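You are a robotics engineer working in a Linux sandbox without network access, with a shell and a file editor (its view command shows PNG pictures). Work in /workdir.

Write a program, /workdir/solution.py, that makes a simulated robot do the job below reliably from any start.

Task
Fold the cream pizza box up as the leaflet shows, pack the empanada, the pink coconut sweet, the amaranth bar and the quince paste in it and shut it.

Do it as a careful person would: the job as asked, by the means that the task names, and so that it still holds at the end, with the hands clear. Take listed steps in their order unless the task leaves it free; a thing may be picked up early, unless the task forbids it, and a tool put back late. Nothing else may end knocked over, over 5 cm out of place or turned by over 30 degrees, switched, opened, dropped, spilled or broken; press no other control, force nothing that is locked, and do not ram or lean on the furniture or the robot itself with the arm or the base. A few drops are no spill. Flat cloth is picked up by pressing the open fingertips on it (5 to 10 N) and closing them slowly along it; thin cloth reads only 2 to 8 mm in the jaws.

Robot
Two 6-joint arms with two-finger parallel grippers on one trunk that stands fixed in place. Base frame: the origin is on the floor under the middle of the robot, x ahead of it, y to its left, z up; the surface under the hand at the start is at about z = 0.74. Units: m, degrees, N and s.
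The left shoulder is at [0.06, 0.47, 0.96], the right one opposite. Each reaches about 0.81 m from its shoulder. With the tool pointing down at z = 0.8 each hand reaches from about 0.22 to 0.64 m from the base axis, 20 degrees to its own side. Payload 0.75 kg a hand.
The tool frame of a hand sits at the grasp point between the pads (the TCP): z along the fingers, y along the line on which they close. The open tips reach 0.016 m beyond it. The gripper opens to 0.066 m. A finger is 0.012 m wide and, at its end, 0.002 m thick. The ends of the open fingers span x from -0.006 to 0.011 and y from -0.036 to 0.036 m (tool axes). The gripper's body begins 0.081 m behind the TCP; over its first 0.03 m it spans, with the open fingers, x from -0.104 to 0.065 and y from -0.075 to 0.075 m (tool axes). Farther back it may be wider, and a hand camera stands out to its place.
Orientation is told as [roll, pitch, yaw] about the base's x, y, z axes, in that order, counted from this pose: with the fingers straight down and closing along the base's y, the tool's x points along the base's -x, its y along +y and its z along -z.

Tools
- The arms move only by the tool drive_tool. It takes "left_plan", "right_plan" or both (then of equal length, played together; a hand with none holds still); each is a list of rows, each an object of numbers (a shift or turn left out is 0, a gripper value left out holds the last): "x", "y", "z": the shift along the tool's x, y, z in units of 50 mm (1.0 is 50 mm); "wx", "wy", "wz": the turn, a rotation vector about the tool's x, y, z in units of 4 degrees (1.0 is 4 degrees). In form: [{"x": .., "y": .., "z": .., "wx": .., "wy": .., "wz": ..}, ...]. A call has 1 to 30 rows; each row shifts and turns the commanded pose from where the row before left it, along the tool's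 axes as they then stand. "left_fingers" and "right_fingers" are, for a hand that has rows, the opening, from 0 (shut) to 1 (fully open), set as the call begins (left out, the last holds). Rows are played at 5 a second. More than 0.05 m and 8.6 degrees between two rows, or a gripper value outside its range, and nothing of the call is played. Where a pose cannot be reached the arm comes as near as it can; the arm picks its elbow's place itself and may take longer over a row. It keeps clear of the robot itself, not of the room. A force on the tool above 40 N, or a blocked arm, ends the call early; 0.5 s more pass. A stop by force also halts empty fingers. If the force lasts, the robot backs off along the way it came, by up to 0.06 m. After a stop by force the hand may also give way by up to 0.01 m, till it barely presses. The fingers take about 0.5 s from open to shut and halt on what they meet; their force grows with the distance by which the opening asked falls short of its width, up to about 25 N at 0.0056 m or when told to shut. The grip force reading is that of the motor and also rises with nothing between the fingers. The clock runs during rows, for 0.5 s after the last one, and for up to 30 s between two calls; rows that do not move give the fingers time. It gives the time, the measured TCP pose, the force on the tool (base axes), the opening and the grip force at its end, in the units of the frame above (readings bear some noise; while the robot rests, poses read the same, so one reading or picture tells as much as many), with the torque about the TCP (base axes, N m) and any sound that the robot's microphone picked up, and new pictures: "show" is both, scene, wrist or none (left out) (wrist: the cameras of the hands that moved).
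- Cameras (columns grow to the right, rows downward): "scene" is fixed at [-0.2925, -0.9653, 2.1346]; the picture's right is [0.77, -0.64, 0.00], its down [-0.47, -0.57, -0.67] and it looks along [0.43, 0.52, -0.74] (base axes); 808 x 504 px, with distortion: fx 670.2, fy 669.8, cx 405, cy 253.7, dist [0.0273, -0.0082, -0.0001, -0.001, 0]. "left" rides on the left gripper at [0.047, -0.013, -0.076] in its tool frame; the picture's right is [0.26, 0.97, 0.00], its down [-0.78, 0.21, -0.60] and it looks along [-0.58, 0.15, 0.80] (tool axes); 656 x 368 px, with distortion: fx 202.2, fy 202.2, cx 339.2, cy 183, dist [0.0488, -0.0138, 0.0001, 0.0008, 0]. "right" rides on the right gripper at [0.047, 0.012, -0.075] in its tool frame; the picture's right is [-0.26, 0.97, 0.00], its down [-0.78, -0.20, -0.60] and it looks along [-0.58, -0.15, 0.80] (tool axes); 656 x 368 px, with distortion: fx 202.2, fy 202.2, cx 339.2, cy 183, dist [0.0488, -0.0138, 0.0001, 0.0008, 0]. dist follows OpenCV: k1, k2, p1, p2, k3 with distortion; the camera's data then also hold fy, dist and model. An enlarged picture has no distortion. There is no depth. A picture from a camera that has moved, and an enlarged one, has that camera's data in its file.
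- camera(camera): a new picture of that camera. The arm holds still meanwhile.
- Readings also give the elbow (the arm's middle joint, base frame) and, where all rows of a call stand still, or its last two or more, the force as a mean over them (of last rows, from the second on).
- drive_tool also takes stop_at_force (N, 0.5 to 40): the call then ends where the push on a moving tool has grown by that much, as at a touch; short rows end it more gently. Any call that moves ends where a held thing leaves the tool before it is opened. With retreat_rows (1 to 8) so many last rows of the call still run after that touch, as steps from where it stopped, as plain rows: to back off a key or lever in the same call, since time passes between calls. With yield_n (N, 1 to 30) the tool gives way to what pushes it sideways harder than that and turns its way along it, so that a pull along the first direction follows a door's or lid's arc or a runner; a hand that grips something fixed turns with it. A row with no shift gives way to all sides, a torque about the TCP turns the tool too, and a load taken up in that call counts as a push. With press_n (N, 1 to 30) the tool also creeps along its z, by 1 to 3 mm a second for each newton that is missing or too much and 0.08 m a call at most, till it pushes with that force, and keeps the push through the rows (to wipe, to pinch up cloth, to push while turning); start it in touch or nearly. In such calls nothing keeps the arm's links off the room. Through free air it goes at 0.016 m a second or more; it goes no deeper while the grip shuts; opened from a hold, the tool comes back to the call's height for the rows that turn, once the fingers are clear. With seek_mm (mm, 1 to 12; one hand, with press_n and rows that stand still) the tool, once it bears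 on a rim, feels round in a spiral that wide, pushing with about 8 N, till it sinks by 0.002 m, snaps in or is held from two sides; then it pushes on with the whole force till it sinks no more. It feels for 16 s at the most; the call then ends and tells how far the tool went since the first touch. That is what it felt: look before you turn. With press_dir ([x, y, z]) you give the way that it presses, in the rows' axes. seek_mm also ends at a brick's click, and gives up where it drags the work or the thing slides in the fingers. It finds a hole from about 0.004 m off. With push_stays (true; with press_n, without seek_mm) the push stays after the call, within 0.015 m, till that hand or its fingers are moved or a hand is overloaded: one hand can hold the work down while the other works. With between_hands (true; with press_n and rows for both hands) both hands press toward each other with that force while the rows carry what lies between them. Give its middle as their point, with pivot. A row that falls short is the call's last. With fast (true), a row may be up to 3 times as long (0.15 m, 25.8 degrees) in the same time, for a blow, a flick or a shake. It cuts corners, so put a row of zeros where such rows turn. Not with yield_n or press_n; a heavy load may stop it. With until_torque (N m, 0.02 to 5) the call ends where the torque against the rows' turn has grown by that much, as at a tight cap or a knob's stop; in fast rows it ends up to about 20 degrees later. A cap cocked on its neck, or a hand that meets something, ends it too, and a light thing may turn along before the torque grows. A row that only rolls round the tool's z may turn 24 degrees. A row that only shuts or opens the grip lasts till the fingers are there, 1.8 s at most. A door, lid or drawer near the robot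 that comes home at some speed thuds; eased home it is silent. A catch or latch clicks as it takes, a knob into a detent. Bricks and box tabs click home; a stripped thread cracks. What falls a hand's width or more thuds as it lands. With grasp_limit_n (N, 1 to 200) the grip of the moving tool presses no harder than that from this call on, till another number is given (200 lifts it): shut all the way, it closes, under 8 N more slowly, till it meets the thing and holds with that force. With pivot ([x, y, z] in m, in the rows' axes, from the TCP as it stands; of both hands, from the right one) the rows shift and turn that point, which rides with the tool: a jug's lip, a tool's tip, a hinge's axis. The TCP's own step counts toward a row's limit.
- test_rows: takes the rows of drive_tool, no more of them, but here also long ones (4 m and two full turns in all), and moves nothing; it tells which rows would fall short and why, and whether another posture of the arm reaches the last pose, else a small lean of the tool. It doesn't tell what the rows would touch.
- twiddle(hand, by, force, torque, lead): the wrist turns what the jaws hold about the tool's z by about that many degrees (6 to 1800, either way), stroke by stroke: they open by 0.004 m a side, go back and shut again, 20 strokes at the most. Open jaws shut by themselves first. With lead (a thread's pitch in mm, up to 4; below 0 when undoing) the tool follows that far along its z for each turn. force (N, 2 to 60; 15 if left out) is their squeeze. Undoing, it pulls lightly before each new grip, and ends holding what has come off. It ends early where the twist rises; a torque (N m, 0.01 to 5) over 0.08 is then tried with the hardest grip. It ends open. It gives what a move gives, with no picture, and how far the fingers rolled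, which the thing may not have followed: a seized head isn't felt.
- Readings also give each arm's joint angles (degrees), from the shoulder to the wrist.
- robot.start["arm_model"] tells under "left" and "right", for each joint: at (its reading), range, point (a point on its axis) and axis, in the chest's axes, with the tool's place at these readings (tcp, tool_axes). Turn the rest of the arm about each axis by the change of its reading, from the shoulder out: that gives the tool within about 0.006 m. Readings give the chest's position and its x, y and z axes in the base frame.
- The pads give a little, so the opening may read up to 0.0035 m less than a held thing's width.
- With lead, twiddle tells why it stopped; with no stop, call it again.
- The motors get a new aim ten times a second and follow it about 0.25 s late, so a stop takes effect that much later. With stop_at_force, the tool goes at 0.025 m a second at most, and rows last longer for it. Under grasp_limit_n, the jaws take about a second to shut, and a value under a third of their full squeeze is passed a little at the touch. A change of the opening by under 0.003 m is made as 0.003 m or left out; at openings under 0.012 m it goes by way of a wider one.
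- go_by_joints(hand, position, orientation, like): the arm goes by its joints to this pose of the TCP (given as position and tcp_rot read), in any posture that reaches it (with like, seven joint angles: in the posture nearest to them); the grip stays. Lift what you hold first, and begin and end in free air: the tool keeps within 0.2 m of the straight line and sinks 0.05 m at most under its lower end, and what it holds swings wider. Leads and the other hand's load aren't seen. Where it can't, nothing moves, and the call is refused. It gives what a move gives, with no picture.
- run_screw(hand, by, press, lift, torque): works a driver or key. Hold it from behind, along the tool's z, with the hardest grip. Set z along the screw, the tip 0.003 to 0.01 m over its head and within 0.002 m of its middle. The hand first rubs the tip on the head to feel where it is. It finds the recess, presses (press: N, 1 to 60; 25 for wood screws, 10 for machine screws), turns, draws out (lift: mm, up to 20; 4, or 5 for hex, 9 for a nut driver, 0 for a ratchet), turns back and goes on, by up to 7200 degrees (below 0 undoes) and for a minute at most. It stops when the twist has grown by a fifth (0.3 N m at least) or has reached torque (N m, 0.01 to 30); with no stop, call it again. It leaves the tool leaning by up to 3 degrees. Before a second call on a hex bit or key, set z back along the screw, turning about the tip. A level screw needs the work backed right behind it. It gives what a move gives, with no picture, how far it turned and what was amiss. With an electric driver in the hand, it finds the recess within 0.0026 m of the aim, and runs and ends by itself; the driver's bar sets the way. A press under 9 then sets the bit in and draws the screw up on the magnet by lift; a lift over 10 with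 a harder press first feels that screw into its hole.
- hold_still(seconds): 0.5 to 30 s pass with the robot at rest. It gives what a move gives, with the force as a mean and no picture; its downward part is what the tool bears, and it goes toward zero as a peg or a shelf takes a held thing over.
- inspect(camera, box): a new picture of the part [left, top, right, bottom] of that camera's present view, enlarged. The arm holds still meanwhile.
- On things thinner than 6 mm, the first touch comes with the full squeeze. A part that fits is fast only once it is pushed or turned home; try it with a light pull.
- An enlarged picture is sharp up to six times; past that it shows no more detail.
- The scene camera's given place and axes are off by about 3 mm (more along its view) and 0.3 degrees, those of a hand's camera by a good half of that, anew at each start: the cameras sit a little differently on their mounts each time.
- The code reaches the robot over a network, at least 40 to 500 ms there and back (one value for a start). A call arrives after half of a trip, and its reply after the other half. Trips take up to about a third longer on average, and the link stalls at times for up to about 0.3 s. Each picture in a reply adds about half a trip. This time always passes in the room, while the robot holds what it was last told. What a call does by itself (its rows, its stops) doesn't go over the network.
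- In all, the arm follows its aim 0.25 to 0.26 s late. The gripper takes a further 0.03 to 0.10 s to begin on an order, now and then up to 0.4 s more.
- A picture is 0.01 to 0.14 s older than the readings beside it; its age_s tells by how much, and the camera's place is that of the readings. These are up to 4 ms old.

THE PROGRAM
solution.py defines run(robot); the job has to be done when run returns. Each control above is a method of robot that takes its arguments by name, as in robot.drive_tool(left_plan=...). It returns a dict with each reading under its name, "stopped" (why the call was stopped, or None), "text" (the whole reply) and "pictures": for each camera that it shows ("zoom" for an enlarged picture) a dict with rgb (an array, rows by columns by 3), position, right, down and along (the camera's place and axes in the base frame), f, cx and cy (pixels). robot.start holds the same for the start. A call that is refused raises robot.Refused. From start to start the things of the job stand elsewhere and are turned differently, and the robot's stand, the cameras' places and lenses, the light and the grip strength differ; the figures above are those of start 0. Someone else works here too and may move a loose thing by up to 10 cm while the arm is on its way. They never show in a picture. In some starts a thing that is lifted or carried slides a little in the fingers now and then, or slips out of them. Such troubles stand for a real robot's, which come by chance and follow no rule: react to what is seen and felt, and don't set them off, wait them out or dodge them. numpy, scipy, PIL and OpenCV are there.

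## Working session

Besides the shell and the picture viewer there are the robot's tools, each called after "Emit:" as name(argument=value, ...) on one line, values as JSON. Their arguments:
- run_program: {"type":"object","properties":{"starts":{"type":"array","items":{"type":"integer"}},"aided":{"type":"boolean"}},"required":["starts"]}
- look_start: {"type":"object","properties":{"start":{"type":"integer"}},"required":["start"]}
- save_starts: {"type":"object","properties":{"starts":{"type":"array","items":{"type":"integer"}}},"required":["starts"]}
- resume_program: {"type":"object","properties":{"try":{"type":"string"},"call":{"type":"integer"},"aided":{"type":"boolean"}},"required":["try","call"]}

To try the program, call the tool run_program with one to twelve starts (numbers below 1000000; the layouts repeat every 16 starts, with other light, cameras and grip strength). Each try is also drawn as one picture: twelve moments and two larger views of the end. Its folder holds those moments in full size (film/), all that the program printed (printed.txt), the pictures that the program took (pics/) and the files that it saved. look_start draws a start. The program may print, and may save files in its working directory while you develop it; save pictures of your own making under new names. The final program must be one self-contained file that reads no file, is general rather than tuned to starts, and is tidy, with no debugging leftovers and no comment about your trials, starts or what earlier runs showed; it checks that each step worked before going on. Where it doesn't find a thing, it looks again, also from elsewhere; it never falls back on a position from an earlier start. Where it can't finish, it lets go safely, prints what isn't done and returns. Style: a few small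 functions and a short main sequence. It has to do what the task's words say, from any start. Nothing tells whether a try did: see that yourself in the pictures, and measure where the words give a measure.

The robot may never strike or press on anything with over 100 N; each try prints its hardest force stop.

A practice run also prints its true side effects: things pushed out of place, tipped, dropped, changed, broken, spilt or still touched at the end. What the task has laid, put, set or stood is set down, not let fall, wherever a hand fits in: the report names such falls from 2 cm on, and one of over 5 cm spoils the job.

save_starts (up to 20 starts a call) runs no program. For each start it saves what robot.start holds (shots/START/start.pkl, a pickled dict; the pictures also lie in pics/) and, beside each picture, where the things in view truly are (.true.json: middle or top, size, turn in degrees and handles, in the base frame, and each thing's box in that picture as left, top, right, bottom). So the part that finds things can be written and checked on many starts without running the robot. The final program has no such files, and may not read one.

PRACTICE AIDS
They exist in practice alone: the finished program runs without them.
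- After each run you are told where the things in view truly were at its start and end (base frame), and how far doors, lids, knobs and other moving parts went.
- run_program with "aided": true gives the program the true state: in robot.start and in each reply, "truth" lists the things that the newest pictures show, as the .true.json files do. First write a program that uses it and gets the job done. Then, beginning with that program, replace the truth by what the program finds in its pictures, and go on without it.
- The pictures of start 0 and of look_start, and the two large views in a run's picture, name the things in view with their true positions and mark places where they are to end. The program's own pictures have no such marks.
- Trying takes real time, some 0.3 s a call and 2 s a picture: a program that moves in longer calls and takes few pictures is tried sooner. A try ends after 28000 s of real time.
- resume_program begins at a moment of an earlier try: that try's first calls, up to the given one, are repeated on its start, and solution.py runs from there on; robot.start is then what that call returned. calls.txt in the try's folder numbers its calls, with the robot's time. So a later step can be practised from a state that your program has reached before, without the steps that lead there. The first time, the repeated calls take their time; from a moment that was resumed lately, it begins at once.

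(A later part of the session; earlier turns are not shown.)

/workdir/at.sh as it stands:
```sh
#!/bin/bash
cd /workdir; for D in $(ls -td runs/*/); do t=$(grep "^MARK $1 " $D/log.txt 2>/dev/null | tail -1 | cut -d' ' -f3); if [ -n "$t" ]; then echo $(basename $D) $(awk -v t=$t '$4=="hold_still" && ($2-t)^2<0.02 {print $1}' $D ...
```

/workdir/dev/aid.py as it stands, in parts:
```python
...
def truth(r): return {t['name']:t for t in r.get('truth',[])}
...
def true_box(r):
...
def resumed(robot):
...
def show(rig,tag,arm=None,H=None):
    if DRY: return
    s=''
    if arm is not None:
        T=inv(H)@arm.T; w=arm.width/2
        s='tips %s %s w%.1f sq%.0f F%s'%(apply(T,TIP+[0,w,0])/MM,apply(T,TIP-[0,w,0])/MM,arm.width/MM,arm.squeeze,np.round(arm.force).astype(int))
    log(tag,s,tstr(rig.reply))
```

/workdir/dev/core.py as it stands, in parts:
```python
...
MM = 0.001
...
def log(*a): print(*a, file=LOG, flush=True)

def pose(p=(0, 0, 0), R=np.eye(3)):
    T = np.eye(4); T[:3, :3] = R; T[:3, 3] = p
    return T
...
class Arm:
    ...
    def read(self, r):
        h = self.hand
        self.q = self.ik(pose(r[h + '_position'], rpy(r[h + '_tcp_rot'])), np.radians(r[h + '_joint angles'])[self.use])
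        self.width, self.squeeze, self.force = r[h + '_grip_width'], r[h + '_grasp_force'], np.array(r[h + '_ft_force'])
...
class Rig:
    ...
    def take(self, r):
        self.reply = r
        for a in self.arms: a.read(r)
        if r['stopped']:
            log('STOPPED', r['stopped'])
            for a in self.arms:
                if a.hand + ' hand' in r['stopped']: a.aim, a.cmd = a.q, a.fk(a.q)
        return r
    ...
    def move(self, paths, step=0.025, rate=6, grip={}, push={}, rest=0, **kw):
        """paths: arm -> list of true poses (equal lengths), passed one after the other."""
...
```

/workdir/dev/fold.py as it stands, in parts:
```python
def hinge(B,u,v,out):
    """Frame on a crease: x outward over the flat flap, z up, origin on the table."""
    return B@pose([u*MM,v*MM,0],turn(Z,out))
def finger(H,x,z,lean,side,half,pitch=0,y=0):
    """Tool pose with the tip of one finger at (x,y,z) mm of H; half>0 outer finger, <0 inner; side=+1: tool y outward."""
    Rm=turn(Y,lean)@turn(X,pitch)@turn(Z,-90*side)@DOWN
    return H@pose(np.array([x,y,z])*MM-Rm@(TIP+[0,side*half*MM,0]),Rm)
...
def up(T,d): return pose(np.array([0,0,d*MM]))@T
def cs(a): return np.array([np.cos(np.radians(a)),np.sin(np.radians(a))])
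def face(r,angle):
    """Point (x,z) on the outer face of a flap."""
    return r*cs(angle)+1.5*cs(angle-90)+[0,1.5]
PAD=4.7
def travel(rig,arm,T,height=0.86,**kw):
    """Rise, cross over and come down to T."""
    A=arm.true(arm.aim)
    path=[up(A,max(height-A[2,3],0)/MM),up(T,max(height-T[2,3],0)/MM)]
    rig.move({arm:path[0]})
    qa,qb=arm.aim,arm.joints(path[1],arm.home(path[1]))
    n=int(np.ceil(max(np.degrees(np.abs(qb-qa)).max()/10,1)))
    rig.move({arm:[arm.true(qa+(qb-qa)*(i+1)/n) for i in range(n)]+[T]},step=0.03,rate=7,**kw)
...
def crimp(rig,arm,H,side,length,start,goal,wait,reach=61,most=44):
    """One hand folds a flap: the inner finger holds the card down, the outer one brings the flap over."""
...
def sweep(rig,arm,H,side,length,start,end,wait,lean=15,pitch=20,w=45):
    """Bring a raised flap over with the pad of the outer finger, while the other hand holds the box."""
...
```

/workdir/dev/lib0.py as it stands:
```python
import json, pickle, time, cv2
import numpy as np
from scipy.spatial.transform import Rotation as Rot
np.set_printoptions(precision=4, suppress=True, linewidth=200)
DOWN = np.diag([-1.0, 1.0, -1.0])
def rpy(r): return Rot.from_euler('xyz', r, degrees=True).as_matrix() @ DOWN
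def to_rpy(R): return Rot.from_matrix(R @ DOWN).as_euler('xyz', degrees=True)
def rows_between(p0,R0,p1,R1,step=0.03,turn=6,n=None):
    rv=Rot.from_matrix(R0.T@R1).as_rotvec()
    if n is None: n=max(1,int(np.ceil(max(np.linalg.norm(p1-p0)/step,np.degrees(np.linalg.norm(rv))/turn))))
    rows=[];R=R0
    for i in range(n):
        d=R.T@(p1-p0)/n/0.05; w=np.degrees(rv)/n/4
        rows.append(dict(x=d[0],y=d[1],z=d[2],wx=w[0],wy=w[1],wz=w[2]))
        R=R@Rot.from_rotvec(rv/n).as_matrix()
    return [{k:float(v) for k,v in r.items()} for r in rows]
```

```bash
cd /workdir && cat dev/core.py dev/aid.py dev/cal.py
```

```text
import json, pickle, time
import cv2
import numpy as np
from scipy.spatial.transform import Rotation as Rot
np.set_printoptions(precision=1, suppress=True, linewidth=200)
MM = 0.001
DOWN = np.diag([-1.0, 1.0, -1.0])
X, Y, Z = np.eye(3)
TIP = np.array([0.003, 0, 0.016])
LOG = open('log.txt', 'a')
def log(*a): print(*a, file=LOG, flush=True)

def pose(p=(0, 0, 0), R=np.eye(3)):
    T = np.eye(4); T[:3, :3] = R; T[:3, 3] = p
    return T
def rotvec(v): return cv2.Rodrigues(np.asarray(v, float))[0]
def turn(axis, degrees): return rotvec(np.asarray(axis, float) * np.radians(degrees))
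def logrot(R): return Rot.from_matrix(R).as_rotvec()
def twist(x): return pose(x[:3], rotvec(x[3:]))
def rpy(r): return Rot.from_euler('xyz', r, degrees=True).as_matrix() @ DOWN
def to_rpy(R): return Rot.from_matrix(R @ DOWN).as_euler('xyz', degrees=True)
def inv(T): return pose(-T[:3, :3].T @ T[:3, 3], T[:3, :3].T)
def apply(T, P): return np.asarray(P) @ T[:3, :3].T + T[:3, 3]
def blend(A, B, s):
    return pose(A[:3, 3] + s * (B[:3, 3] - A[:3, 3]), rotvec(s * logrot(B[:3, :3] @ A[:3, :3].T)) @ A[:3, :3])
def gap(A, B): return np.linalg.norm(A[:3, 3] - B[:3, 3]), np.degrees(np.linalg.norm(logrot(A[:3, :3].T @ B[:3, :3])))

BAND = np.radians([0.14, 0.47, 0.47, 0.14, 0.24, 0.15])
BAND_PER_LOAD = np.radians([0, 0.085, 0, 0, 0, 0])
SAG_PER_LOAD = np.radians([0, -0.17, -0.05, -0.3, -0.1, 0])
SAG = np.radians([0, -0.1, -0.1, 0, 0, 0])
GIVE = np.radians([0.6, 0.23, 0.25, 1.5, 1.0, 1.5])

class Arm:
    def __init__(self, robot, hand, start):
        self.hand = hand
        model = start['arm_model'][hand]
        chest = np.array(start['chest position'])
        self.use = use = [i for i, (lo, hi) in enumerate(model['range']) if hi > lo]
        self.q0 = np.radians([model['at'][i] for i in use])
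        self.lo, self.hi = np.radians([model['range'][i] for i in use]).T
        self.pts = np.array([model['point'][i] for i in use]) + chest
        self.axes = np.array([model['axis'][i] for i in use])
        self.axes /= np.linalg.norm(self.axes, axis=1)[:, None]
        self.T0 = pose(np.array(model['tcp']) + chest, Rot.from_matrix(np.array(model['tool_axes']).T).as_matrix())
        self.offsets, self.base, self.mount = np.zeros(6), np.eye(4), np.eye(4)
        self.way, self.trim = np.zeros(6), np.zeros(6)
        self.read(start)
        self.aim, self.cmd = self.q, self.fk(self.q)
    def fk(self, q, full=False):
        T = np.eye(4); pts = []; axes = []
        for p, a, d in zip(self.pts, self.axes, q - self.q0):
            pts.append(apply(T, p)); axes.append(T[:3, :3] @ a)
            R = rotvec(a * d)
            T = T @ pose(p - R @ p, R)
        T = T @ self.T0
        return (T, np.array(pts), np.array(axes)) if full else T
    def jac(self, q):
        T, pts, axes = self.fk(q, True)
        return T, np.vstack([np.cross(axes, T[:3, 3] - pts).T, axes.T])
    def ik(self, T, q):
        for _ in range(40):
            Tq, J = self.jac(q)
            e = np.r_[T[:3, 3] - Tq[:3, 3], logrot(T[:3, :3] @ Tq[:3, :3].T)]
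            if np.abs(e).max() < 1e-6: break
            d = np.linalg.solve(J.T @ J + 1e-6 * np.eye(6), J.T @ e)
            q = np.clip(q + d * min(1, 0.3 / np.abs(d).max()), self.lo, self.hi)
        return q
    def home(self, T):
        """Joint angles near the usual elbow-up posture for a pose that points down."""
        d, s = T[:2, 3] - self.pts[1][:2], 1 if self.hand == 'right' else -1
        bearing, yaw = np.arctan2(d[1], d[0]), np.arctan2(-T[1, 0], -T[0, 0])
        return np.array([s * bearing, 0.5, 1.2, 0, 1.4, (s * (bearing - yaw) + np.pi) % (2 * np.pi) - np.pi])
    def true(self, q): return self.base @ self.fk(q + self.offsets)
    def joints(self, T, q): return self.ik(inv(self.base) @ T, q + self.offsets) - self.offsets
    @property
    def T(self): return self.true(self.q)
    def read(self, r):
        h = self.hand
        self.q = self.ik(pose(r[h + '_position'], rpy(r[h + '_tcp_rot'])), np.radians(r[h + '_joint angles'])[self.use])
        self.width, self.squeeze, self.force = r[h + '_grip_width'], r[h + '_grasp_force'], np.array(r[h + '_ft_force'])
    def load(self, q):
        T, p, axes = self.fk(q, True)
        at = np.array([(p[1] + p[2]) / 2, (p[2] + p[3]) / 2, (p[3] + p[4]) / 2, (p[4] + p[5]) / 2, apply(T, [-0.015, 0, -0.11])])
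        weight = np.outer([0.8, 0.4, 0.4, 0.2, 0.7], [0, 0, -9.81])
        return np.array([np.cross(at - p[j], weight)[max(j - 1, 0):].sum(0) @ axes[j] for j in range(6)])
    def row(self, q, push=None):
        self.way = np.clip(self.way + (q - self.aim) / np.radians(0.06), -1, 1)
        self.aim = q
        g = self.load(q)
        lead = self.way * (BAND + BAND_PER_LOAD * np.abs(g)) + SAG + SAG_PER_LOAD * g + self.trim
        if push is not None:
            lead = lead + GIVE * (self.jac(q)[1][:3].T @ push)
        T = self.fk(q + lead)
        T = blend(self.cmd, T, min(1, *np.array([0.048, 8.3]) / np.maximum(gap(self.cmd, T), 1e-9)))
        D = inv(self.cmd) @ T
        self.cmd = T
        return dict(zip(('x', 'y', 'z', 'wx', 'wy', 'wz'), np.r_[D[:3, 3] / 0.05, np.degrees(logrot(D[:3, :3])) / 4].tolist()))

class Rig:
    def __init__(self, robot, start=None):
        self.robot = robot
        self.L, self.R = self.arms = [Arm(robot, h, start or robot.start) for h in ('left', 'right')]
        self.reply, self.start = robot.start, start or robot.start
    def take(self, r):
        self.reply = r
        for a in self.arms: a.read(r)
        if r['stopped']:
            log('STOPPED', r['stopped'])
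            for a in self.arms:
                if a.hand + ' hand' in r['stopped']: a.aim, a.cmd = a.q, a.fk(a.q)
        return r
    def jump(self, arm, T):
        q = arm.joints(T, arm.q); arm.cmd = arm.fk(q); arm.aim = q; arm.way = np.zeros(6)
        like = np.zeros(7); like[arm.use] = np.degrees(q)
        self.take(self.robot.go_by_joints(hand=arm.hand, position=arm.cmd[:3, 3].tolist(), orientation=to_rpy(arm.cmd[:3, :3]).tolist(), like=like.tolist()))
    def move(self, paths, step=0.025, rate=6, grip={}, push={}, rest=0, **kw):
        """paths: arm -> list of true poses (equal lengths), passed one after the other."""
        paths = {a: (p if isinstance(p, list) else [p]) for a, p in paths.items()}
        last = {a: a.true(a.aim) for a in paths}
        rows = {a: [] for a in paths}
        for k in range(len(next(iter(paths.values())))):
            n = max(1, *[int(np.ceil(max(np.array(gap(last[a], p[k])) / [step, rate]) - 1e-6)) for a, p in paths.items()])
            for a, p in paths.items():
                for i in range(n):
                    T = blend(last[a], p[k], (i + 1) / n)
                    q = a.joints(T, a.aim)
                    if gap(a.true(q), T)[0] > 1e-3: raise RuntimeError(f'{a.hand} out of reach {T[:3,3]*1000} {np.degrees(q)}')
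                    rows[a].append(a.row(q, push.get(a)))
                last[a] = p[k]
        for a in rows: rows[a] += [{}] * rest
        for i in range(0, len(next(iter(rows.values()))), 30):
            args = {a.hand + '_plan': r[i:i + 30] for a, r in rows.items()}
            args.update({a.hand + '_fingers': float(np.clip(w / 0.066, 0, 1)) for a, w in grip.items()})
            r = self.take(self.robot.drive_tool(**args, **kw))
            if 'short' in r['text']: log('SHORT', r['text'].split('\n')[-1][:300])
        return r
import os
SHORT={'left side':'SL','right side':'SR','left front ear':'FL','right front ear':'FR','left back ear':'BL','right back ear':'BR','front wall':'FW','wall top':'WT','inner wall':'IW','back wall':'BW','lid':'LID','left lid wing':'WL','right lid wing':'WR','lid flap':'LF'}
def truth(r): return {t['name']:t for t in r.get('truth',[])}
SEEN={}
def tstr(r,every=False):
    T=truth(r); s=''
    b=T.get('cream pizza box')
    if b: s+='box(%d,%d,%d|%d t%d) '%(*np.round(np.array(b['centre'])*1000),b['yaw'],b['tilt'])
    for n,k in SHORT.items():
        t=T.get('cream pizza box '+n)
        if t and (abs(t['now']-SEEN.get(k,0))>1.5 or every): s+='%s%d '%(k,round(t['now'])); SEEN[k]=t['now']
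    return s
def true_box(r):
    T=truth(r); b=T['cream pizza box']; c=np.array(b['centre'][:2]); yaw=np.radians(b['yaw'])
    piv={'left side':(-81.5,0),'right side':(81.5,0),'front wall':(0,-86.5),'back wall':(0,86.7)}
    A=[(0,0),(0,1.8)];Bp=[c,T['cream pizza box inside']['top'][:2]] if 'cream pizza box inside' in T else [c,c]
    for n,p in piv.items():
        if 'cream pizza box '+n in T: A.append(p);Bp.append(T['cream pizza box '+n]['pivot'][:2])
    A=np.array(A)/1000;Bp=np.array(Bp); a=A-A.mean(0);bb=Bp-Bp.mean(0)
    y2=np.arctan2((a[:,0]*bb[:,1]-a[:,1]*bb[:,0]).sum(),(a*bb).sum()) if len(A)>3 else yaw
    yaw=np.clip(y2,yaw-0.0087,yaw+0.0087); R=rotvec([0,0,yaw])
    return pose(np.r_[Bp.mean(0)-R[:2,:2]@A.mean(0),0.74],R)
def zoom_at(rig,p,half=0.15):
    if DRY: return
    c=rig.start['pictures']['scene']; v=np.array(p)-c['position']; z=v@c['along']
    u=c['cx']+c['f']*(v@c['right'])/z; w=c['cy']+c['f']*(v@c['down'])/z; h=c['f']*half/z
    return rig.robot.inspect(camera='scene',box=[int(max(0,u-h*1.6)),int(max(0,w-h)),int(min(808,u+h*1.6)),int(min(504,w+h))])
DRY=False
def mark(rig,name,**more):
    if DRY: return
    t=rig.take(rig.robot.hold_still(seconds=0.5))['time']
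    log('MARK',name,t,tstr(rig.reply,True))
    pickle.dump(dict(name=name,arms=[a.__dict__ for a in rig.arms],start=rig.start,more=more),open('/workdir/tmp/marks/%.1f_%.4f.pkl'%(t,rig.reply['left_position'][0]),'wb'))
def resumed(robot):
    s=robot.start
    if s['time']==0: return Rig(robot),None,{}
    off=lambda f: abs(float(f.split('_')[0])-s['time'])+1000*abs(float(f.split('_')[1][:-4])-s['left_position'][0])
    f=min(os.listdir('/workdir/tmp/marks'),key=off); assert off(f)<1.5,f
    m=pickle.load(open('/workdir/tmp/marks/'+f,'rb'))
    rig=Rig(robot,m['start'])
    for a,d in zip(rig.arms,m['arms']): a.__dict__.update(d)
    tstr(s,True)
    return rig,m['name'],m['more']
def show(rig,tag,arm=None,H=None):
    if DRY: return
    s=''
    if arm is not None:
        T=inv(H)@arm.T; w=arm.width/2
        s='tips %s %s w%.1f sq%.0f F%s'%(apply(T,TIP+[0,w,0])/MM,apply(T,TIP-[0,w,0])/MM,arm.width/MM,arm.squeeze,np.round(arm.force).astype(int))
    log(tag,s,tstr(rig.reply))
CAL={(1, 'left'): ([0.009083871593972366, 0.003628461105524203, 0.004912411365220552, -0.03471140981618252, 0.0030570085588597037, -0.01541906881832119], [[0.9999767580003673, 7.636320575642343e-05, -0.006817450237124572, 0.0071103036423883215], [-9.729033323819988e-05, 0.9999952847629984, -0.0030693625333066475, -0.0011747843579498762], [0.006817183704868285, 0.00306995446718918, 0.9999720503023589, -0.0011878384802597175], [0.0, 0.0, 0.0, 1.0]]), (1, 'right'): ([-0.019457788267359617, 0.0045143756335115845, -0.0033179780740790962, 0.06254334723225664, 0.04248094354518099, -0.008008173704398385], [[0.9999999663433004, 0.00018278519840920904, 0.00018412759030187088, 0.00890220816727303], [-0.0001815289549530967, 0.9999768649838514, -0.006799745900160341, 0.00078939201102185], [-0.00018536622341058827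, 0.00679971224681429, 0.9999768645087364, 0.004368319523781139], [0.0, 0.0, 0.0, 1.0]]), (4, 'left'): ([0.0005168458444195339, 0.0013651959458459016, -0.002670582782506575, -0.004811440787563558, 0.011378229076430877, 0.05161228490052584], [[0.9999990698028758, 5.089564828173395e-06, 0.0013639528875713566, 0.0004214874281738487], [-5.333655260722725e-06, 0.9999999839734134, 0.00017895453354570574, -0.0023440120093953243], [-0.0013639519549111475, -0.00017896164193720724, 0.9999990538034501, 0.0008417014864585681], [0.0, 0.0, 0.0, 1.0]]), (4, 'right'): ([0.011382443039385267, 0.006546212631769848, -0.006250698346313675, -0.040589493060101595, 0.03218384947967512, -0.03252214168773621], [[0.9999996529715686, -0.00011202272853722552, 0.0008255347665375716, 0.005253455616429446], [0.00011021742475780752, 0.999997603421378, 0.002186550621379366, -0.001121866360158763], [-0.0008257777314452871, -0.0021864588742681193, 0.9999972687406349, 0.0005919482307231716], [0.0, 0.0, 0.0, 1.0]])}
```

```bash
cd /workdir && cat dev/fold.py dev/e4.py dev/e5.py dry.py
```

```text
def hinge(B,u,v,out):
    """Frame on a crease: x outward over the flat flap, z up, origin on the table."""
    return B@pose([u*MM,v*MM,0],turn(Z,out))
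def finger(H,x,z,lean,side,half,pitch=0,y=0):
    """Tool pose with the tip of one finger at (x,y,z) mm of H; half>0 outer finger, <0 inner; side=+1: tool y outward."""
    Rm=turn(Y,lean)@turn(X,pitch)@turn(Z,-90*side)@DOWN
    return H@pose(np.array([x,y,z])*MM-Rm@(TIP+[0,side*half*MM,0]),Rm)
def post(B,u,v,z,toward,lean,spin=0):
    """Tool pose with the middle between the tips at (u,v,z) mm of B, the wrist leaning to the bearing 'toward'."""
    Rm=turn(Z,toward+180)@turn(Y,-lean)@DOWN@turn(Z,spin)
    return B@pose(np.array([u,v,z+6*np.sin(np.radians(lean))])*MM-Rm@TIP,Rm)
def up(T,d): return pose(np.array([0,0,d*MM]))@T
def cs(a): return np.array([np.cos(np.radians(a)),np.sin(np.radians(a))])
def face(r,angle):
    """Point (x,z) on the outer face of a flap."""
    return r*cs(angle)+1.5*cs(angle-90)+[0,1.5]
PAD=4.7
def travel(rig,arm,T,height=0.86,**kw):
    """Rise, cross over and come down to T."""
    A=arm.true(arm.aim)
    path=[up(A,max(height-A[2,3],0)/MM),up(T,max(height-T[2,3],0)/MM)]
    rig.move({arm:path[0]})
    qa,qb=arm.aim,arm.joints(path[1],arm.home(path[1]))
    n=int(np.ceil(max(np.degrees(np.abs(qb-qa)).max()/10,1)))
    rig.move({arm:[arm.true(qa+(qb-qa)*(i+1)/n) for i in range(n)]+[T]},step=0.03,rate=7,**kw)
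def hold(rig,arm,B,u,v,force=15):
    T=post(B,u,v,3,90 if arm is rig.L else -90,25,180)
    travel(rig,arm,up(T,10),grip={arm:0.06})
    rig.move({arm:[up(T,4),T]},step=0.003)
    rig.move({arm:T},push={arm:-Z*force})
def crimp(rig,arm,H,side,length,start,goal,wait,reach=61,most=44):
    """One hand folds a flap: the inner finger holds the card down, the outer one brings the flap over."""
    edge=face(length,start)
    roll0=np.interp(start,[0,6,35,60,80],[-3.6,-2,0,15,28])
    anchor=min((reach-(edge[1]-3)*np.sin(np.radians(roll0)))/np.cos(np.radians(roll0))-edge[0],45)
    A=np.array([-anchor,3.0])
    h=max((edge-A)@cs(roll0+90),0)
    def jaw(angle):
        d=face(length,angle)-A
        roll=np.degrees(np.arctan2(d[1],d[0])-np.arcsin(min(h/np.linalg.norm(d),1)))
        if angle>90+roll-PAD:
            d=face(length-h,angle)-A; roll=np.degrees(np.arctan2(d[1],d[0]))
        P=np.array([face(r,angle)-A for r in np.linspace(5,length,80)]); t=P@cs(roll+90)
        return roll,(P@cs(roll)-t*np.tan(np.radians(PAD)))[t>=min(-0.01,t.max())].max()
    end=start
    while end<min(goal,26 if start<4 else 110 if h>length-24 else 180) and jaw(end+2)[0]<most: end+=2
    log(' crimp from %d to %d anchor %d h %d'%(start,end,anchor,h))
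    at=lambda roll,w,z=0: finger(H,-anchor,3+z+2*np.sin(np.radians(max(roll,0))),-roll,side,-w/2)
    press={arm:-Z*15}
    travel(rig,arm,at(roll0,66,edge[1]+10),height=0.83,grip={arm:0.066},grasp_limit_n=10)
    rig.move({arm:[at(roll0,66,10),at(roll0,66,4),at(roll0,66)]},step=0.006)
    rig.move({arm:at(roll0,66)},push=press); show(rig,'  press',arm,H)
    roll,w=roll0,jaw(start)[1]
    rig.move({arm:at(roll,w-2)},push=press,grip={arm:(w-12)*MM},rest=1); show(rig,'  close %.1f'%w,arm,H)
    for angle in np.linspace(start,end,int(np.ceil((end-start)/26))+1)[1:]:
        roll,w=jaw(angle)
        rig.move({arm:at(roll,w-2)},push=press,rate=4,grip={arm:(w-9)*MM}); show(rig,'  to %d roll %d w %.1f'%(angle,roll,w),arm,H)
    if wait and end>40: rig.take(rig.robot.hold_still(seconds=wait)); show(rig,'  held',arm,H)
    rest=max(0.6*(end-11),start)
    for angle in np.linspace(end,rest+6,int(np.ceil((end-rest)/26))+1)[1:]:
        roll,w=jaw(angle); w=min(w,66)
        rig.move({arm:at(roll,w-1)},push={arm:-Z*10},rate=4,grip={arm:(w-2)*MM})
    w=min(w+8,66)
    rig.move({arm:[at(roll,w,1),at(roll,w,4)]},grip={arm:w*MM}); show(rig,'  open',arm,H)
    T=at(roll,w,4)@pose([0,0,-(h+12)*MM])
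    rig.move({arm:[T,up(T,30)]},step=0.012); show(rig,'  off',arm,H)
    return 0.6*(end-11)
def sweep(rig,arm,H,side,length,start,end,wait,lean=15,pitch=20,w=45):
    """Bring a raised flap over with the pad of the outer finger, while the other hand holds the box."""
    def tip(angle):
        return face(length,angle)-np.interp(angle,[12,25,50],[9,12,8])*cs(max(angle,90-lean-PAD))
    at=lambda p: finger(H,*p,lean,side,w/2,pitch)
    first=tip(start); first[1]=max(first[1],2.5)
    travel(rig,arm,at(first+[9,25]),grip={arm:w*MM})
    rig.move({arm:[at(first+[8,1]),at(first)]},step=0.006); show(rig,' touch',arm,H)
    rig.move({arm:[at(tip(a)) for a in np.arange(start+5,end+1,5)]},step=0.01); show(rig,' swept',arm,H)
    aim=end
    for _ in range(3):
        x,_,z=apply(inv(H)@arm.T,TIP+[0,side*arm.width/2,0])/MM
        short=end-np.degrees(np.arctan2(z-1.5,x)+1.5/np.hypot(x,z-1.5))
        if short<2: break
        aim=min(aim+short,end+25); rig.move({arm:at(tip(aim))},step=0.003); show(rig,' more %d'%aim,arm,H)
    rig.take(rig.robot.hold_still(seconds=wait)); show(rig,' held',arm,H)
    back=0.55*end-12
    rig.move({arm:[at(tip(a)) for a in np.linspace(aim,back,8)[1:]]+[at(tip(back)+[6,25])]},step=0.01); show(rig,' off',arm,H)
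def turn_ear(rig,arm,B,su,sv,end):
    """Sweep an ear inward with the shut fingers."""
    def at(angle,r=40,z=33):
        c,s=cs(angle)*r
        return post(B,su*(82.5-s),sv*(83.2+c),z,sv*90,12)
    travel(rig,arm,at(-42,48),grip={arm:0})
    rig.move({arm:[at(a) for a in np.arange(-30,end-14,10)]+[at(end-14)]},step=0.01,rest=3); show(rig,' ear',arm,B)
    rig.move({arm:[at(a) for a in np.linspace(end-14,45,6)[1:]]+[at(45,40,65)]},step=0.012); show(rig,' off',arm,B)
def lock_front(rig,B,side):
    R=rig.R; H=hinge(B,0,-86.5,-90)
    at=lambda x,z,lean=25: finger(H,x,z,lean,side,33)
    travel(rig,R,at(115,25),grip={R:0.066})
    rig.move({R:[at(112,3),at(101,3)]},step=0.006); show(rig,' touch',R,H)
    for p in ((95,18),(84,34),(64,43),(40,43),(20,42),(0,40)):
        rig.move({R:at(*p)},step=0.008); show(rig,' raise',R,H)
    rig.take(rig.robot.hold_still(seconds=6))
    rig.move({R:[at(30,40),at(75,45),at(110,70)]},step=0.012); show(rig,' off',R,H)
def roll_front(rig,B,side):
    R=rig.R; H=hinge(B,0,-86.5,-90)
    def tip(phi,s=30):
        return np.array([0,50.6])+6.8*cs((phi+90)/2)+s*cs(phi)+3*cs(phi-90)
    at=lambda p,w,lean=10: finger(H,*p,lean,side,-w/2)
    travel(rig,R,at((95,72),66),height=0.88,grip={R:0.066},grasp_limit_n=200)
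    for p in ((50,74),(20,76),(-5,77),tip(140),tip(160),tip(180),tip(200)):
        rig.move({R:at(p,66)},step=0.006); show(rig,' roll',R,H)
    w=66
    for phi in (205,210,215,225,235,245,255,265,270):
        p=tip(phi); w=max(w-9,(1.5-p[0])/np.cos(np.radians(10))-1)
        rig.move({R:at(p,w,np.interp(phi,[225,270],[10,0]))},step=0.006,grip={R:w*MM}); show(rig,' pinch %d'%phi,R,H)
    rig.move({R:at(p,9.8,0)},grip={R:0},rest=4); show(rig,' shut',R,H)
    if not DRY: log(rig.reply['text'][-300:])
    rig.move({R:at(p+[-9,0],28,0)},grip={R:0.028},rest=2); show(rig,' open',R,H)
    rig.move({R:at(p+[-9,60],28,0)}); show(rig,' off',R,H)
def stage(n): log('==',n)
DONE=[0]
def run(robot):
    rig,at,more=resumed(robot) if not DRY else (Rig(robot),None,{}); L,R=rig.arms
    if at is None:
        for a in rig.arms: a.offsets,a.base=map(np.array,CAL[1,a.hand])
    def box(): return (FRONT if DONE[0]>3 else HOME) if DRY else true_box(rig.reply)
    HOME=pose([0.40,0.125,0.74]); FRONT=pose([0.40,0.055,0.74])
    def s_place():
        B=box()
        rig.jump(R,pose([0.3,-0.3,0.95],DOWN)); rig.jump(L,post(B,0,40,120,90,25,180))
        if not DRY: robot.camera(camera='scene')
        hold(rig,L,B,0,40,8)
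        rig.move({L:post(HOME,0,40,3,90,25,180)},push={L:-Z*8},step=0.01,rate=2)
        rig.move({L:post(HOME,0,40,40,90,25,180)}); show(rig,'placed')
    def angle(*names): return sum(truth(rig.reply)['cream pizza box '+n]['now'] for n in names)
    def raise_flap(arm,names,u,v,out,side,length,rest,goal,**k):
        a=0
        for _ in range(6):
            a2=crimp(rig,arm,hinge(box(),u,v,out),side,length,a,goal,4,**k)
            a=a2 if DRY else angle(*names)
            if a>=rest: break
    def s_lift():
        raise_flap(L,['left side'],-81.5,30,180,-1,49.2,18,52)
        raise_flap(L,['right side'],81.5,55,0,1,49.2,18,52)
    def s_sides():
        travel(rig,L,post(box(),-20,130,90,90,10)); hold(rig,R,box(),0,-65)
        sweep(rig,L,hinge(box(),-81.5,58,180),-1,49.2,20 if DRY else angle('left side'),142,10,lean=8,pitch=8)
        sweep(rig,L,hinge(box(),81.5,58,0),1,49.2,20 if DRY else angle('right side'),142,10,pitch=-10)
    def s_back():
        for su in (-1,1): turn_ear(rig,L,box(),su,1,135)
        hold(rig,L,box(),0,45)
        travel(rig,R,post(FRONT,0,-170,100,-90,0,-90))
        rig.move({L:post(FRONT,0,45,3,90,25,180)},push={L:-Z*15},step=0.01,rate=2)
    def s_inner():
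        raise_flap(R,['wall top','inner wall'],0,-135.6,-90,-1,55.2,11,44,reach=62,most=28)
    def s_ears():
        for su in (-1,1): turn_ear(rig,R,box(),su,-1,130)
    def s_front(): lock_front(rig,box(),-1)
    def s_roll(): roll_front(rig,box(),-1)
    stages=[s_place,s_lift,s_sides,s_back,s_inner,s_ears,s_front,s_roll]
    names=[s.__name__[2:] for s in stages]
    for s,n in list(zip(stages,names))[names.index(at)+1 if at else 0:]:
        DONE[0]=names.index(n); stage(n); s()
        if not DRY: zoom_at(rig,apply(box(),[0,0,0.02]),0.13)
        mark(rig,n)
def run(robot):
    rig,at,more=resumed(robot); L,R=rig.arms
    box=lambda: true_box(rig.reply)
    ang=lambda n: truth(rig.reply)['cream pizza box '+n]['now']
    for name,u,v,out,side,length in (('right side',81.5,55,0,1,49.2),('right lid wing',77.3,230,0,1,40.7)):
        for N,S in ((15,5),(15,8),(22,5),(22,8),(22,12),(28,8),(28,12)):
            H=hinge(box(),u,v,out); a=60-length
            at=lambda roll,w,z=0: finger(H,-a,3+z+2*np.sin(np.radians(max(roll,0))),-roll,side,-w/2)
            travel(rig,L,at(-2.4,66,12),height=0.77,grip={L:0.066},grasp_limit_n=S)
            if N==15 and S==5: robot.camera(camera='scene')
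            rig.move({L:[at(-2.4,66,4),at(-2.4,66)]},step=0.004)
            P={L:-Z*N}
            rig.move({L:at(-2.4,66)},push=P); show(rig,'N%d S%d press'%(N,S),L,H)
            rig.move({L:at(-2.4,57)},push=P,grip={L:0.040},rest=6); show(rig,'   close',L,H)
            w=L.width/MM
            rig.move({L:at(5,w)},push=P,rate=3,rest=5); show(rig,'   lift %.1f'%ang(name),L,H)
            rig.move({L:at(-1,w)},push={L:-Z*8},rate=3,grip={L:(w+3)*MM})
            rig.move({L:at(-1,w,12)})
"""Offline: run the stages with arms that follow perfectly; report reach and clearances per stage."""
import sys, pickle, numpy as np, os
from scipy.spatial import cKDTree
os.chdir('/workdir/tmp'); G={}; exec(compile(open('/workdir/solution.py').read(),'solution.py','exec'),G)
G['DRY']=True; G['log']=lambda *a: None
apply=G['apply']
def block(x,y,z,s=9):
    g=np.stack(np.meshgrid(*[np.linspace(a,b,max(2,int(abs(b-a)/s)+1)) for a,b in (x,y,z)]),-1).reshape(-1,3); return g
def cloud(w,hand):
    F=[]
    for s in (1,-1):
        for d in np.arange(0,88,6.):
            for x in np.linspace(-3-.37*d,9+.25*d,4):
                for y in (w/2+.08*min(d,60),w/2+min(2+.42*d,26)): F.append([x,s*y,16-d])
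    c=-13 if hand=='left' else 12
    Bd=np.vstack([block((-18,18),(-76,76),(-72,-97)),block((-28,28),(-30,30),(-97,-165)),block((25,66),(c-22,c+22),(-72,-112)),block((-105,-68),(-22,22),(-95,-135)),block((-68,-28),(-15,15),(-115,-135))])
    return np.array(F)/1000,Bd/1000
def links(a,q):
    T,p,ax=a.fk(q,True); P=np.vstack([np.linspace(p[2],p[4],25),np.linspace(p[4],apply(T,[0,0,-.15]),5)])
    return apply(a.base,P)
class Stub:
    def __init__(s,start): s.start=start
    def __getattr__(s,n): return lambda **k: k
LIM={'low':45,'-xmax':-590,'platf':20,'limit':4,'j5':20,'apart':30,'walls':12}
stats={}; cur=['']
def note(k,v):
    d=stats.setdefault(cur[0],{})
    if v<d.get(k,(9e9,))[0]:
        f=sys._getframe(); st=[]
        while f:
            if f.f_code.co_filename=='solution.py' and f.f_code.co_name not in('move','run','take'): st.append(f'{f.f_code.co_name}:{f.f_lineno}')
            f=f.f_back
        d[k]=(v,'<'.join(st))
def check(rig,qs):
    C=[]
    for a,q in zip(rig.arms,qs):
        T=a.true(q); F,B=cloud(a.width*1000,a.hand); C.append((apply(T,np.vstack([F,B])),links(a,q)))
        Bw=apply(T,B); note(a.hand[0]+' low',(Bw[:,2].min()-.74)*1000); note(a.hand[0]+' -xmax',-(C[-1][0][:,0]-np.maximum(C[-1][0][:,2]-.74,0)*.3).max()*1000)
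        note(a.hand[0]+' platf',np.hypot(np.maximum(Bw[:,0]-.185,0),np.maximum(Bw[:,2]-.84,0)).min()*1000)
        m=np.degrees(np.minimum(q-a.lo,a.hi-q)); note(a.hand[0]+' limit',m.min()); note(a.hand[0]+' j5',abs(np.degrees(q[4])))
        if 'WALLS' in G and G['WALLS'] is not None: note(a.hand[0]+' walls',cKDTree(G['WALLS']).query(Bw)[0].min()*1000)
    d=min(cKDTree(C[0][0]).query(C[1][0])[0].min(),cKDTree(C[0][1]).query(C[1][0])[0].min()-.035,cKDTree(C[1][1]).query(C[0][0])[0].min()-.035,cKDTree(C[0][1]).query(C[1][1])[0].min()-.07)
    note('apart',d*1000)
Rig=G['Rig']; Arm=G['Arm']
row0=Arm.row
def row(self,q,push=None):
    self.__dict__.setdefault('todo',[]).append(q); return row0(self,q,push)
Arm.row=row
def take(self,r):
    for a in self.arms:
        if a.hand+'_fingers' in r: a.width=max(r[a.hand+'_fingers']*.066,getattr(a,'floor',0))
    n=max(len(a.__dict__.setdefault('todo',[])) for a in self.arms)
    for i in range(max(n,1)): check(self,[a.todo[min(i,len(a.todo)-1)] if a.todo else a.aim for a in self.arms])
    for a in self.arms: a.todo=[]; a.q=a.aim
    return dict(text='',stopped=None)
Rig.take=take
def stage(name): cur[0]=name
G['stage']=stage
G['DRYBOX']=G['pose']([float(sys.argv[1]),float(sys.argv[2]),.74]) if len(sys.argv)>2 else G['pose']([.40,.07,.74])
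try: G['run'](Stub(pickle.load(open('/workdir/shots/1/start.pkl','rb'))))
finally:
    for k,d in stats.items(): print(k.ljust(10),'; '.join(f'{n}={v:.0f} {w}' for n,(v,w) in d.items() if v<LIM[n.split()[-1]]))
```

View /workdir/start0/pics/000_scene.png

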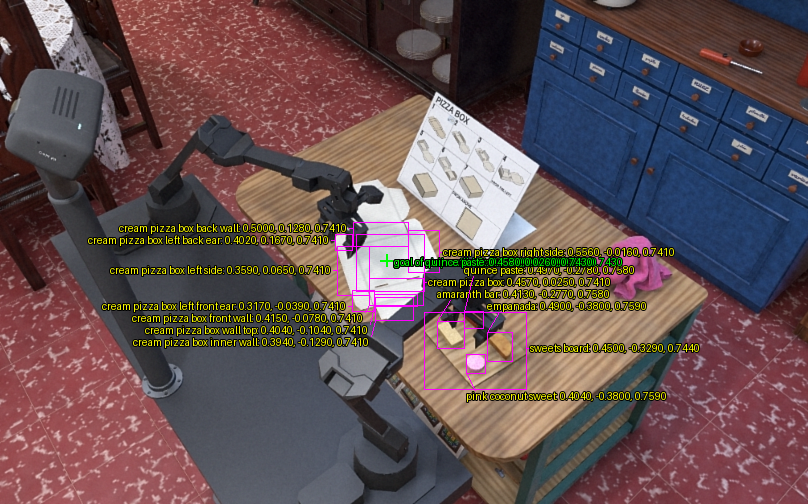

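```bash
cd /workdir && cat dev/flatfit.py mont.py rect.py && ls runs pics tmp tmp/marks && ls runs/016_start1 runs/016_start1/pics | head -40
```

```text
exec(open('/workdir/dev/lib0.py').read()); exec(open('/workdir/dev/kin.py').read())
from scipy.ndimage import map_coordinates, gaussian_filter
HALF=[(0,-190.8),(28,-190.8),(28,-193.8),(61,-193.8),(61,-190.8),(75.5,-190.8),(78.7,-142.4),(78.7,-137.5),(82.6,-137.5),(82.6,-86.5),(84.5,-83.2),(84.5,-144.2),(118.6,-144.2),(128.7,-123.5),(128.7,-83.2),(130.7,-83.2),(130.7,83.2),(128.7,83.2),(128.7,119),(118.6,138.6),(84.5,138.6),(84.5,83.2),(81.5,86.5),(81.5,135.6),(77.3,135.6),(77.3,140.2),(88,143.8),(98,152.2),(109,168),(118,186),(118,275),(77.3,291.5),(77.3,299),(72.3,299),(60.9,339.2),(0,339.2)]
OUT=np.array(HALF+[(-u,v) for u,v in HALF[::-1][1:-1]])/1000
def campose(c):
    return pose(c['position'],Rot.from_matrix(np.array([c['right'],c['down'],c['along']]).T).as_matrix())
def project(c,T,P):
    d=(P-T[:3,3])@T[:3,:3]; z=np.maximum(d[...,2],1e-3); x=d[...,0]/z;y=d[...,1]/z
    if 'dist' in c:
        k1,k2,p1,p2,k3=c['dist']; r=np.minimum(x*x+y*y,4.5); g=1+k1*r+k2*r*r
        x,y=x*g+2*p1*x*y+p2*(r+2*x*x), y*g+p1*(r+2*y*y)+2*p2*x*y
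    return np.stack([c['f']*x+c['cx'],c.get('fy',c['f'])*y+c['cy']],-1)
def samples():
    P=[];N=[]
    for a,b in zip(OUT,np.roll(OUT,-1,0)):
        L=np.linalg.norm(b-a)
        if L<0.009: continue
        m=(a+b)/2
        if 0.08<abs(m[0])<0.086 : continue
        n=int(L/0.003); t=(b-a)/L
        for s in np.linspace(0.002,L-0.002,n): P.append(a+t*s);N.append([t[1],-t[0]])
    return np.c_[P,np.full(len(P),0.0015)],np.c_[N,np.zeros(len(N))]
SP,SN=samples()
def twist(x): return pose(x[:3],rotvec(x[3:]))
def fit(c,T,B,ranges=(25,15,10,6,4,3,3,2)):
    im=c['rgb'].astype(np.float32); blue=gaussian_filter(im[...,2],0.6); red=im[...,0]
    P=SP@B[:3,:3].T+B[:3,3]; N=SN@B[:3,:3].T
    for rg in ranges:
        p=project(c,T,P); t=project(c,T,P+np.cross([0,0,1],N)*0.001)-p; n=np.c_[t[:,1],-t[:,0]]; n/=np.linalg.norm(n,axis=1)[:,None]+1e-9
        n*=np.sign(((project(c,T,P+N*0.001)-p)*n).sum(1))[:,None]
        s=np.arange(-rg-2,rg+2.01,0.5); S=p[:,None]+n[:,None]*s[None,:,None]
        v=map_coordinates(blue,[S[...,1],S[...,0]],order=1,cval=0); vr=map_coordinates(red,[S[...,1],S[...,0]],order=1,cval=0)
        g=v[:,3:-5]-v[:,5:-3]; g=g*(v[:,:-8]>110)*(vr[:,8:]>1.25*v[:,8:])*(vr[:,8:]>60)
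        i=g.argmax(1); ar=np.arange(len(i)); i=np.clip(i,1,g.shape[1]-2); a,b,cc=g[ar,i-1],g[ar,i],g[ar,i+1]
        off=s[4:-4][i]+0.5*np.clip(0.5*(a-cc)/(a-2*b+cc-1e-6),-1,1); ok=(b>12)
        tgt=((p*n).sum(1)+off)[ok]
        if ok.sum()<30: return T,0,9,None
        for it in range(4):
            f=lambda x:(project(c,T@twist(x),P[ok])*n[ok]).sum(1)
            r=tgt-f(np.zeros(6)); J=np.stack([(f(np.eye(6)[k]*1e-5)-f(np.zeros(6)))/1e-5 for k in range(6)],1)
            w=1/(1+(r/max(0.4,rg/6))**2)
            H=J.T@(J*w[:,None]); x=np.linalg.solve(H+np.diag([1e4]*3+[1e3]*3)*(rg>5),J.T@(w*r)); T=T@twist(x)
    return T,int((np.abs(r)<1).sum()),np.sqrt((w*r*r).sum()/w.sum()),H
def rectified(c,T,B,s=3):
    V,U=np.meshgrid(np.arange(-210*s,350*s)/s/1000,np.arange(-140*s,140*s)/s/1000)
    P=np.stack([U,V,np.full_like(U,0.0015)],-1)@B[:3,:3].T+B[:3,3]
    p=project(c,T,P).astype(np.float32)
    return cv2.remap(c['rgb'],p[...,0],p[...,1],cv2.INTER_CUBIC)
import sys, cv2, numpy as np
def mont(files, out, cols=2, w=None):
    ims=[cv2.imread(f) for f in files]
    if w is None: w=ims[0].shape[1]
    ims=[cv2.resize(i,(w,int(i.shape[0]*w/i.shape[1])),interpolation=cv2.INTER_AREA if i.shape[1]>w else cv2.INTER_CUBIC) for i in ims]
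    h=max(i.shape[0] for i in ims)
    ims=[np.vstack([i,np.zeros((h-i.shape[0],w,3),np.uint8)]) for i in ims]
    for i,f in zip(ims,files): cv2.putText(i,f.split('/')[-1],(3,14),0,0.45,(0,255,255),1)
    while len(ims)%cols: ims.append(np.zeros_like(ims[0]))
    cv2.imwrite(out,np.vstack([np.hstack(ims[r:r+cols]) for r in range(0,len(ims),cols)]))
if __name__=='__main__':
    mont(sys.argv[4:],sys.argv[1],int(sys.argv[2]),int(sys.argv[3]) or None)
import pickle, json, numpy as np, cv2
def proj(cam,P):
    d=P-np.array(cam['position']); x=d@np.array(cam['right']); y=d@np.array(cam['down']); z=d@np.array(cam['along'])
    x=x/z;y=y/z
    if 'dist' in cam:
        k1,k2,p1,p2,k3=cam['dist']; r=x*x+y*y; g=1+k1*r+k2*r*r+k3*r**3
        x,y=x*g+2*p1*x*y+p2*(r+2*x*x), y*g+p1*(r+2*y*y)+2*p2*x*y
    return np.stack([cam['f']*x+cam['cx'],cam.get('fy',cam['f'])*y+cam['cy']],-1)
def rectify(im,cam,c,yaw,ext=(-150,150,-220,370),s=3,z=0.743):
    a=np.radians(yaw)
    u=np.arange(ext[0]*s,ext[1]*s)/s/1000; v=np.arange(ext[2]*s,ext[3]*s)/s/1000
    V,U=np.meshgrid(v,u)
    P=np.stack([c[0]+U*np.cos(a)-V*np.sin(a),c[1]+U*np.sin(a)+V*np.cos(a),np.full_like(U,z)],-1)
    p=proj(cam,P).astype(np.float32)
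    return cv2.remap(im,p[...,0],p[...,1],cv2.INTER_CUBIC)
if __name__=='__main__':
    im=cv2.imread('runs/002_start3/pics/008_zoom.png'); cam=json.load(open('runs/002_start3/pics/008_zoom.json'))
    r=rectify(im,cam,[0.431,0.072],29)
    for v in range(-200,370,50):
        cv2.line(r,((v+220)*3,0),((v+220)*3,20),(0,255,255),1); cv2.putText(r,str(v),((v+220)*3,34),0,0.5,(0,255,255))
    for u in range(-150,150,50):
        cv2.line(r,(0,(u+150)*3),(20,(u+150)*3),(0,255,255),1); cv2.putText(r,str(u),(22,(u+150)*3),0,0.5,(0,255,255))
    cv2.imwrite('tmp/a.png',r)
pics:

runs:
002_start3
003_start1
004_start1
004_start17
005_start4
006_start3
007_start1
008_start1
009_start1
010_start1
011_start1
012_start1
013_start1
014_start1
015_start1
016_start1
017_start1
018_start1

tmp:
a.png
an1.py
an2.py
an3.py
an4.py
an5.py
an6.py
an7.py
an8.py
b.png
cal.py
fits.pkl
flat.png
log.txt
marks
scenes0.png
scenes1.png
scenes2.png
scenes3.png
top.py
top_a.png
top_b.png

tmp/marks:
12.0_0.4029.pkl
12.6_0.4041.pkl
128.1_0.4679.pkl
15.2_0.4030.pkl
194.1_0.4378.pkl
248.1_0.3885.pkl
328.4_0.3909.pkl
runs/016_start1:
calls.txt
film
film.png
log.txt
pics
printed.txt
solution.py

runs/016_start1/pics:
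000_left.json
000_left.png
000_right.json
000_right.png
000_scene.json
000_scene.png
003_scene.json
003_scene.png
011_zoom.json
011_zoom.png
107_zoom.json
107_zoom.png
134_zoom.json
134_zoom.png
157_zoom.json
157_zoom.png
219_zoom.json
219_zoom.png
```

```bash
cd /workdir && python3 - <<'E'
s=open('dev/fold.py').read()
a=s.index('def crimp('); b=s.index('def sweep(')
new='''def crimp(rig,arm,H,side,length,start,goal,wait,reach=61,most=44,N=23,S=9):
    """One hand folds a flap: the inner finger holds the card down, the outer one brings the flap over."""
    edge=face(length,start)
    roll0=np.interp(start,[0,6,35,60,80],[-2.4,-2,0,15,28])
    anchor=min((reach-(edge[1]-3)*np.sin(np.radians(roll0)))/np.cos(np.radians(roll0))-edge[0],45)
    A=np.array([-anchor,3.0])
    h=max((edge-A)@cs(roll0+90),0)
    def jaw(angle):
        d=face(length,angle)-A
        roll=np.degrees(np.arctan2(d[1],d[0])-np.arcsin(min(h/np.linalg.norm(d),1)))
        if angle>90+roll-PAD:
            d=face(length-h,angle)-A; roll=np.degrees(np.arctan2(d[1],d[0]))
        P=np.array([face(r,angle)-A for r in np.linspace(5,length,80)]); t=P@cs(roll+90)
        return roll,(P@cs(roll)-t*np.tan(np.radians(PAD)))[t>=min(-0.01,t.max())].max()
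    end=start
    while end<min(goal,110 if h>length-24 else 180) and jaw(end+2)[0]<most: end+=2
    log(' crimp from %d to %d anchor %d h %d'%(start,end,anchor,h))
    at=lambda roll,w,z=0: finger(H,-anchor,3+z+2*np.sin(np.radians(max(roll,0))),-roll,side,-w/2)
    press={arm:-Z*(N if start<15 else 17)}
    travel(rig,arm,at(roll0,66,edge[1]+10),height=0.83,grip={arm:0.066},grasp_limit_n=S)
    rig.move({arm:[at(roll0,66,10),at(roll0,66,4),at(roll0,66)]},step=0.006)
    rig.move({arm:at(roll0,66)},push=press); show(rig,'  press',arm,H)
    roll,w=roll0,jaw(start)[1]
    rig.move({arm:at(roll,w-2)},push=press,grip={arm:(w-16)*MM},rest=5); show(rig,'  close %.1f'%w,arm,H)
    for angle in np.linspace(start,end,int(np.ceil((end-start)/18))+1)[1:]:
        roll,w=jaw(angle)
        rig.move({arm:at(roll,w-2)},push=press,rate=3,grip={arm:(w-np.interp(angle,[50,90],[16,7]))*MM}); show(rig,'  to %d roll %d w %.1f'%(angle,roll,w),arm,H)
    if wait and end>40: rig.take(rig.robot.hold_still(seconds=wait)); show(rig,'  held',arm,H)
    rest=max(0.6*(end-11),start)
    for angle in np.linspace(end,rest+6,int(np.ceil((end-rest)/26))+1)[1:]:
        roll,w=jaw(angle); w=min(w,66)
        rig.move({arm:at(roll,w-1)},push={arm:-Z*10},rate=4,grip={arm:(w-2)*MM})
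    w=min(w+8,66)
    rig.move({arm:[at(roll,w,1),at(roll,w,4)]},grip={arm:w*MM})
    T=at(roll,w,4)@pose([0,0,-(h+12)*MM])
    rig.move({arm:[T,up(T,30)]},step=0.012); show(rig,'  off',arm,H)
    return 0.6*(end-11)
'''
open('dev/fold.py','w').write(s[:a]+new+s[b:])
E
cat > dev/e6.py <<'E'
def run(robot):
    rig,at,more=resumed(robot); L,R=rig.arms
    box=lambda: true_box(rig.reply)
    ang=lambda n: truth(rig.reply)['cream pizza box '+n]['now']
    robot.camera(camera='scene')
    for name,u,v,out,side,length,goal in (('right side',81.5,55,0,1,49.2,52),('left side',-81.5,30,180,-1,49.2,52),('right lid wing',77.3,230,0,1,40.7,60),('left lid wing',-77.3,230,180,-1,40.7,60),('lid flap',0,299,90,-1,40.2,60)):
        log(name)
        crimp(rig,L,hinge(box(),u,v,out),side,length,0,goal,3)
E
./mk.sh core.py aid.py cal.py fold.py e6.py; ./at.sh place
```

```text
12:18:43
016_start1 11
```

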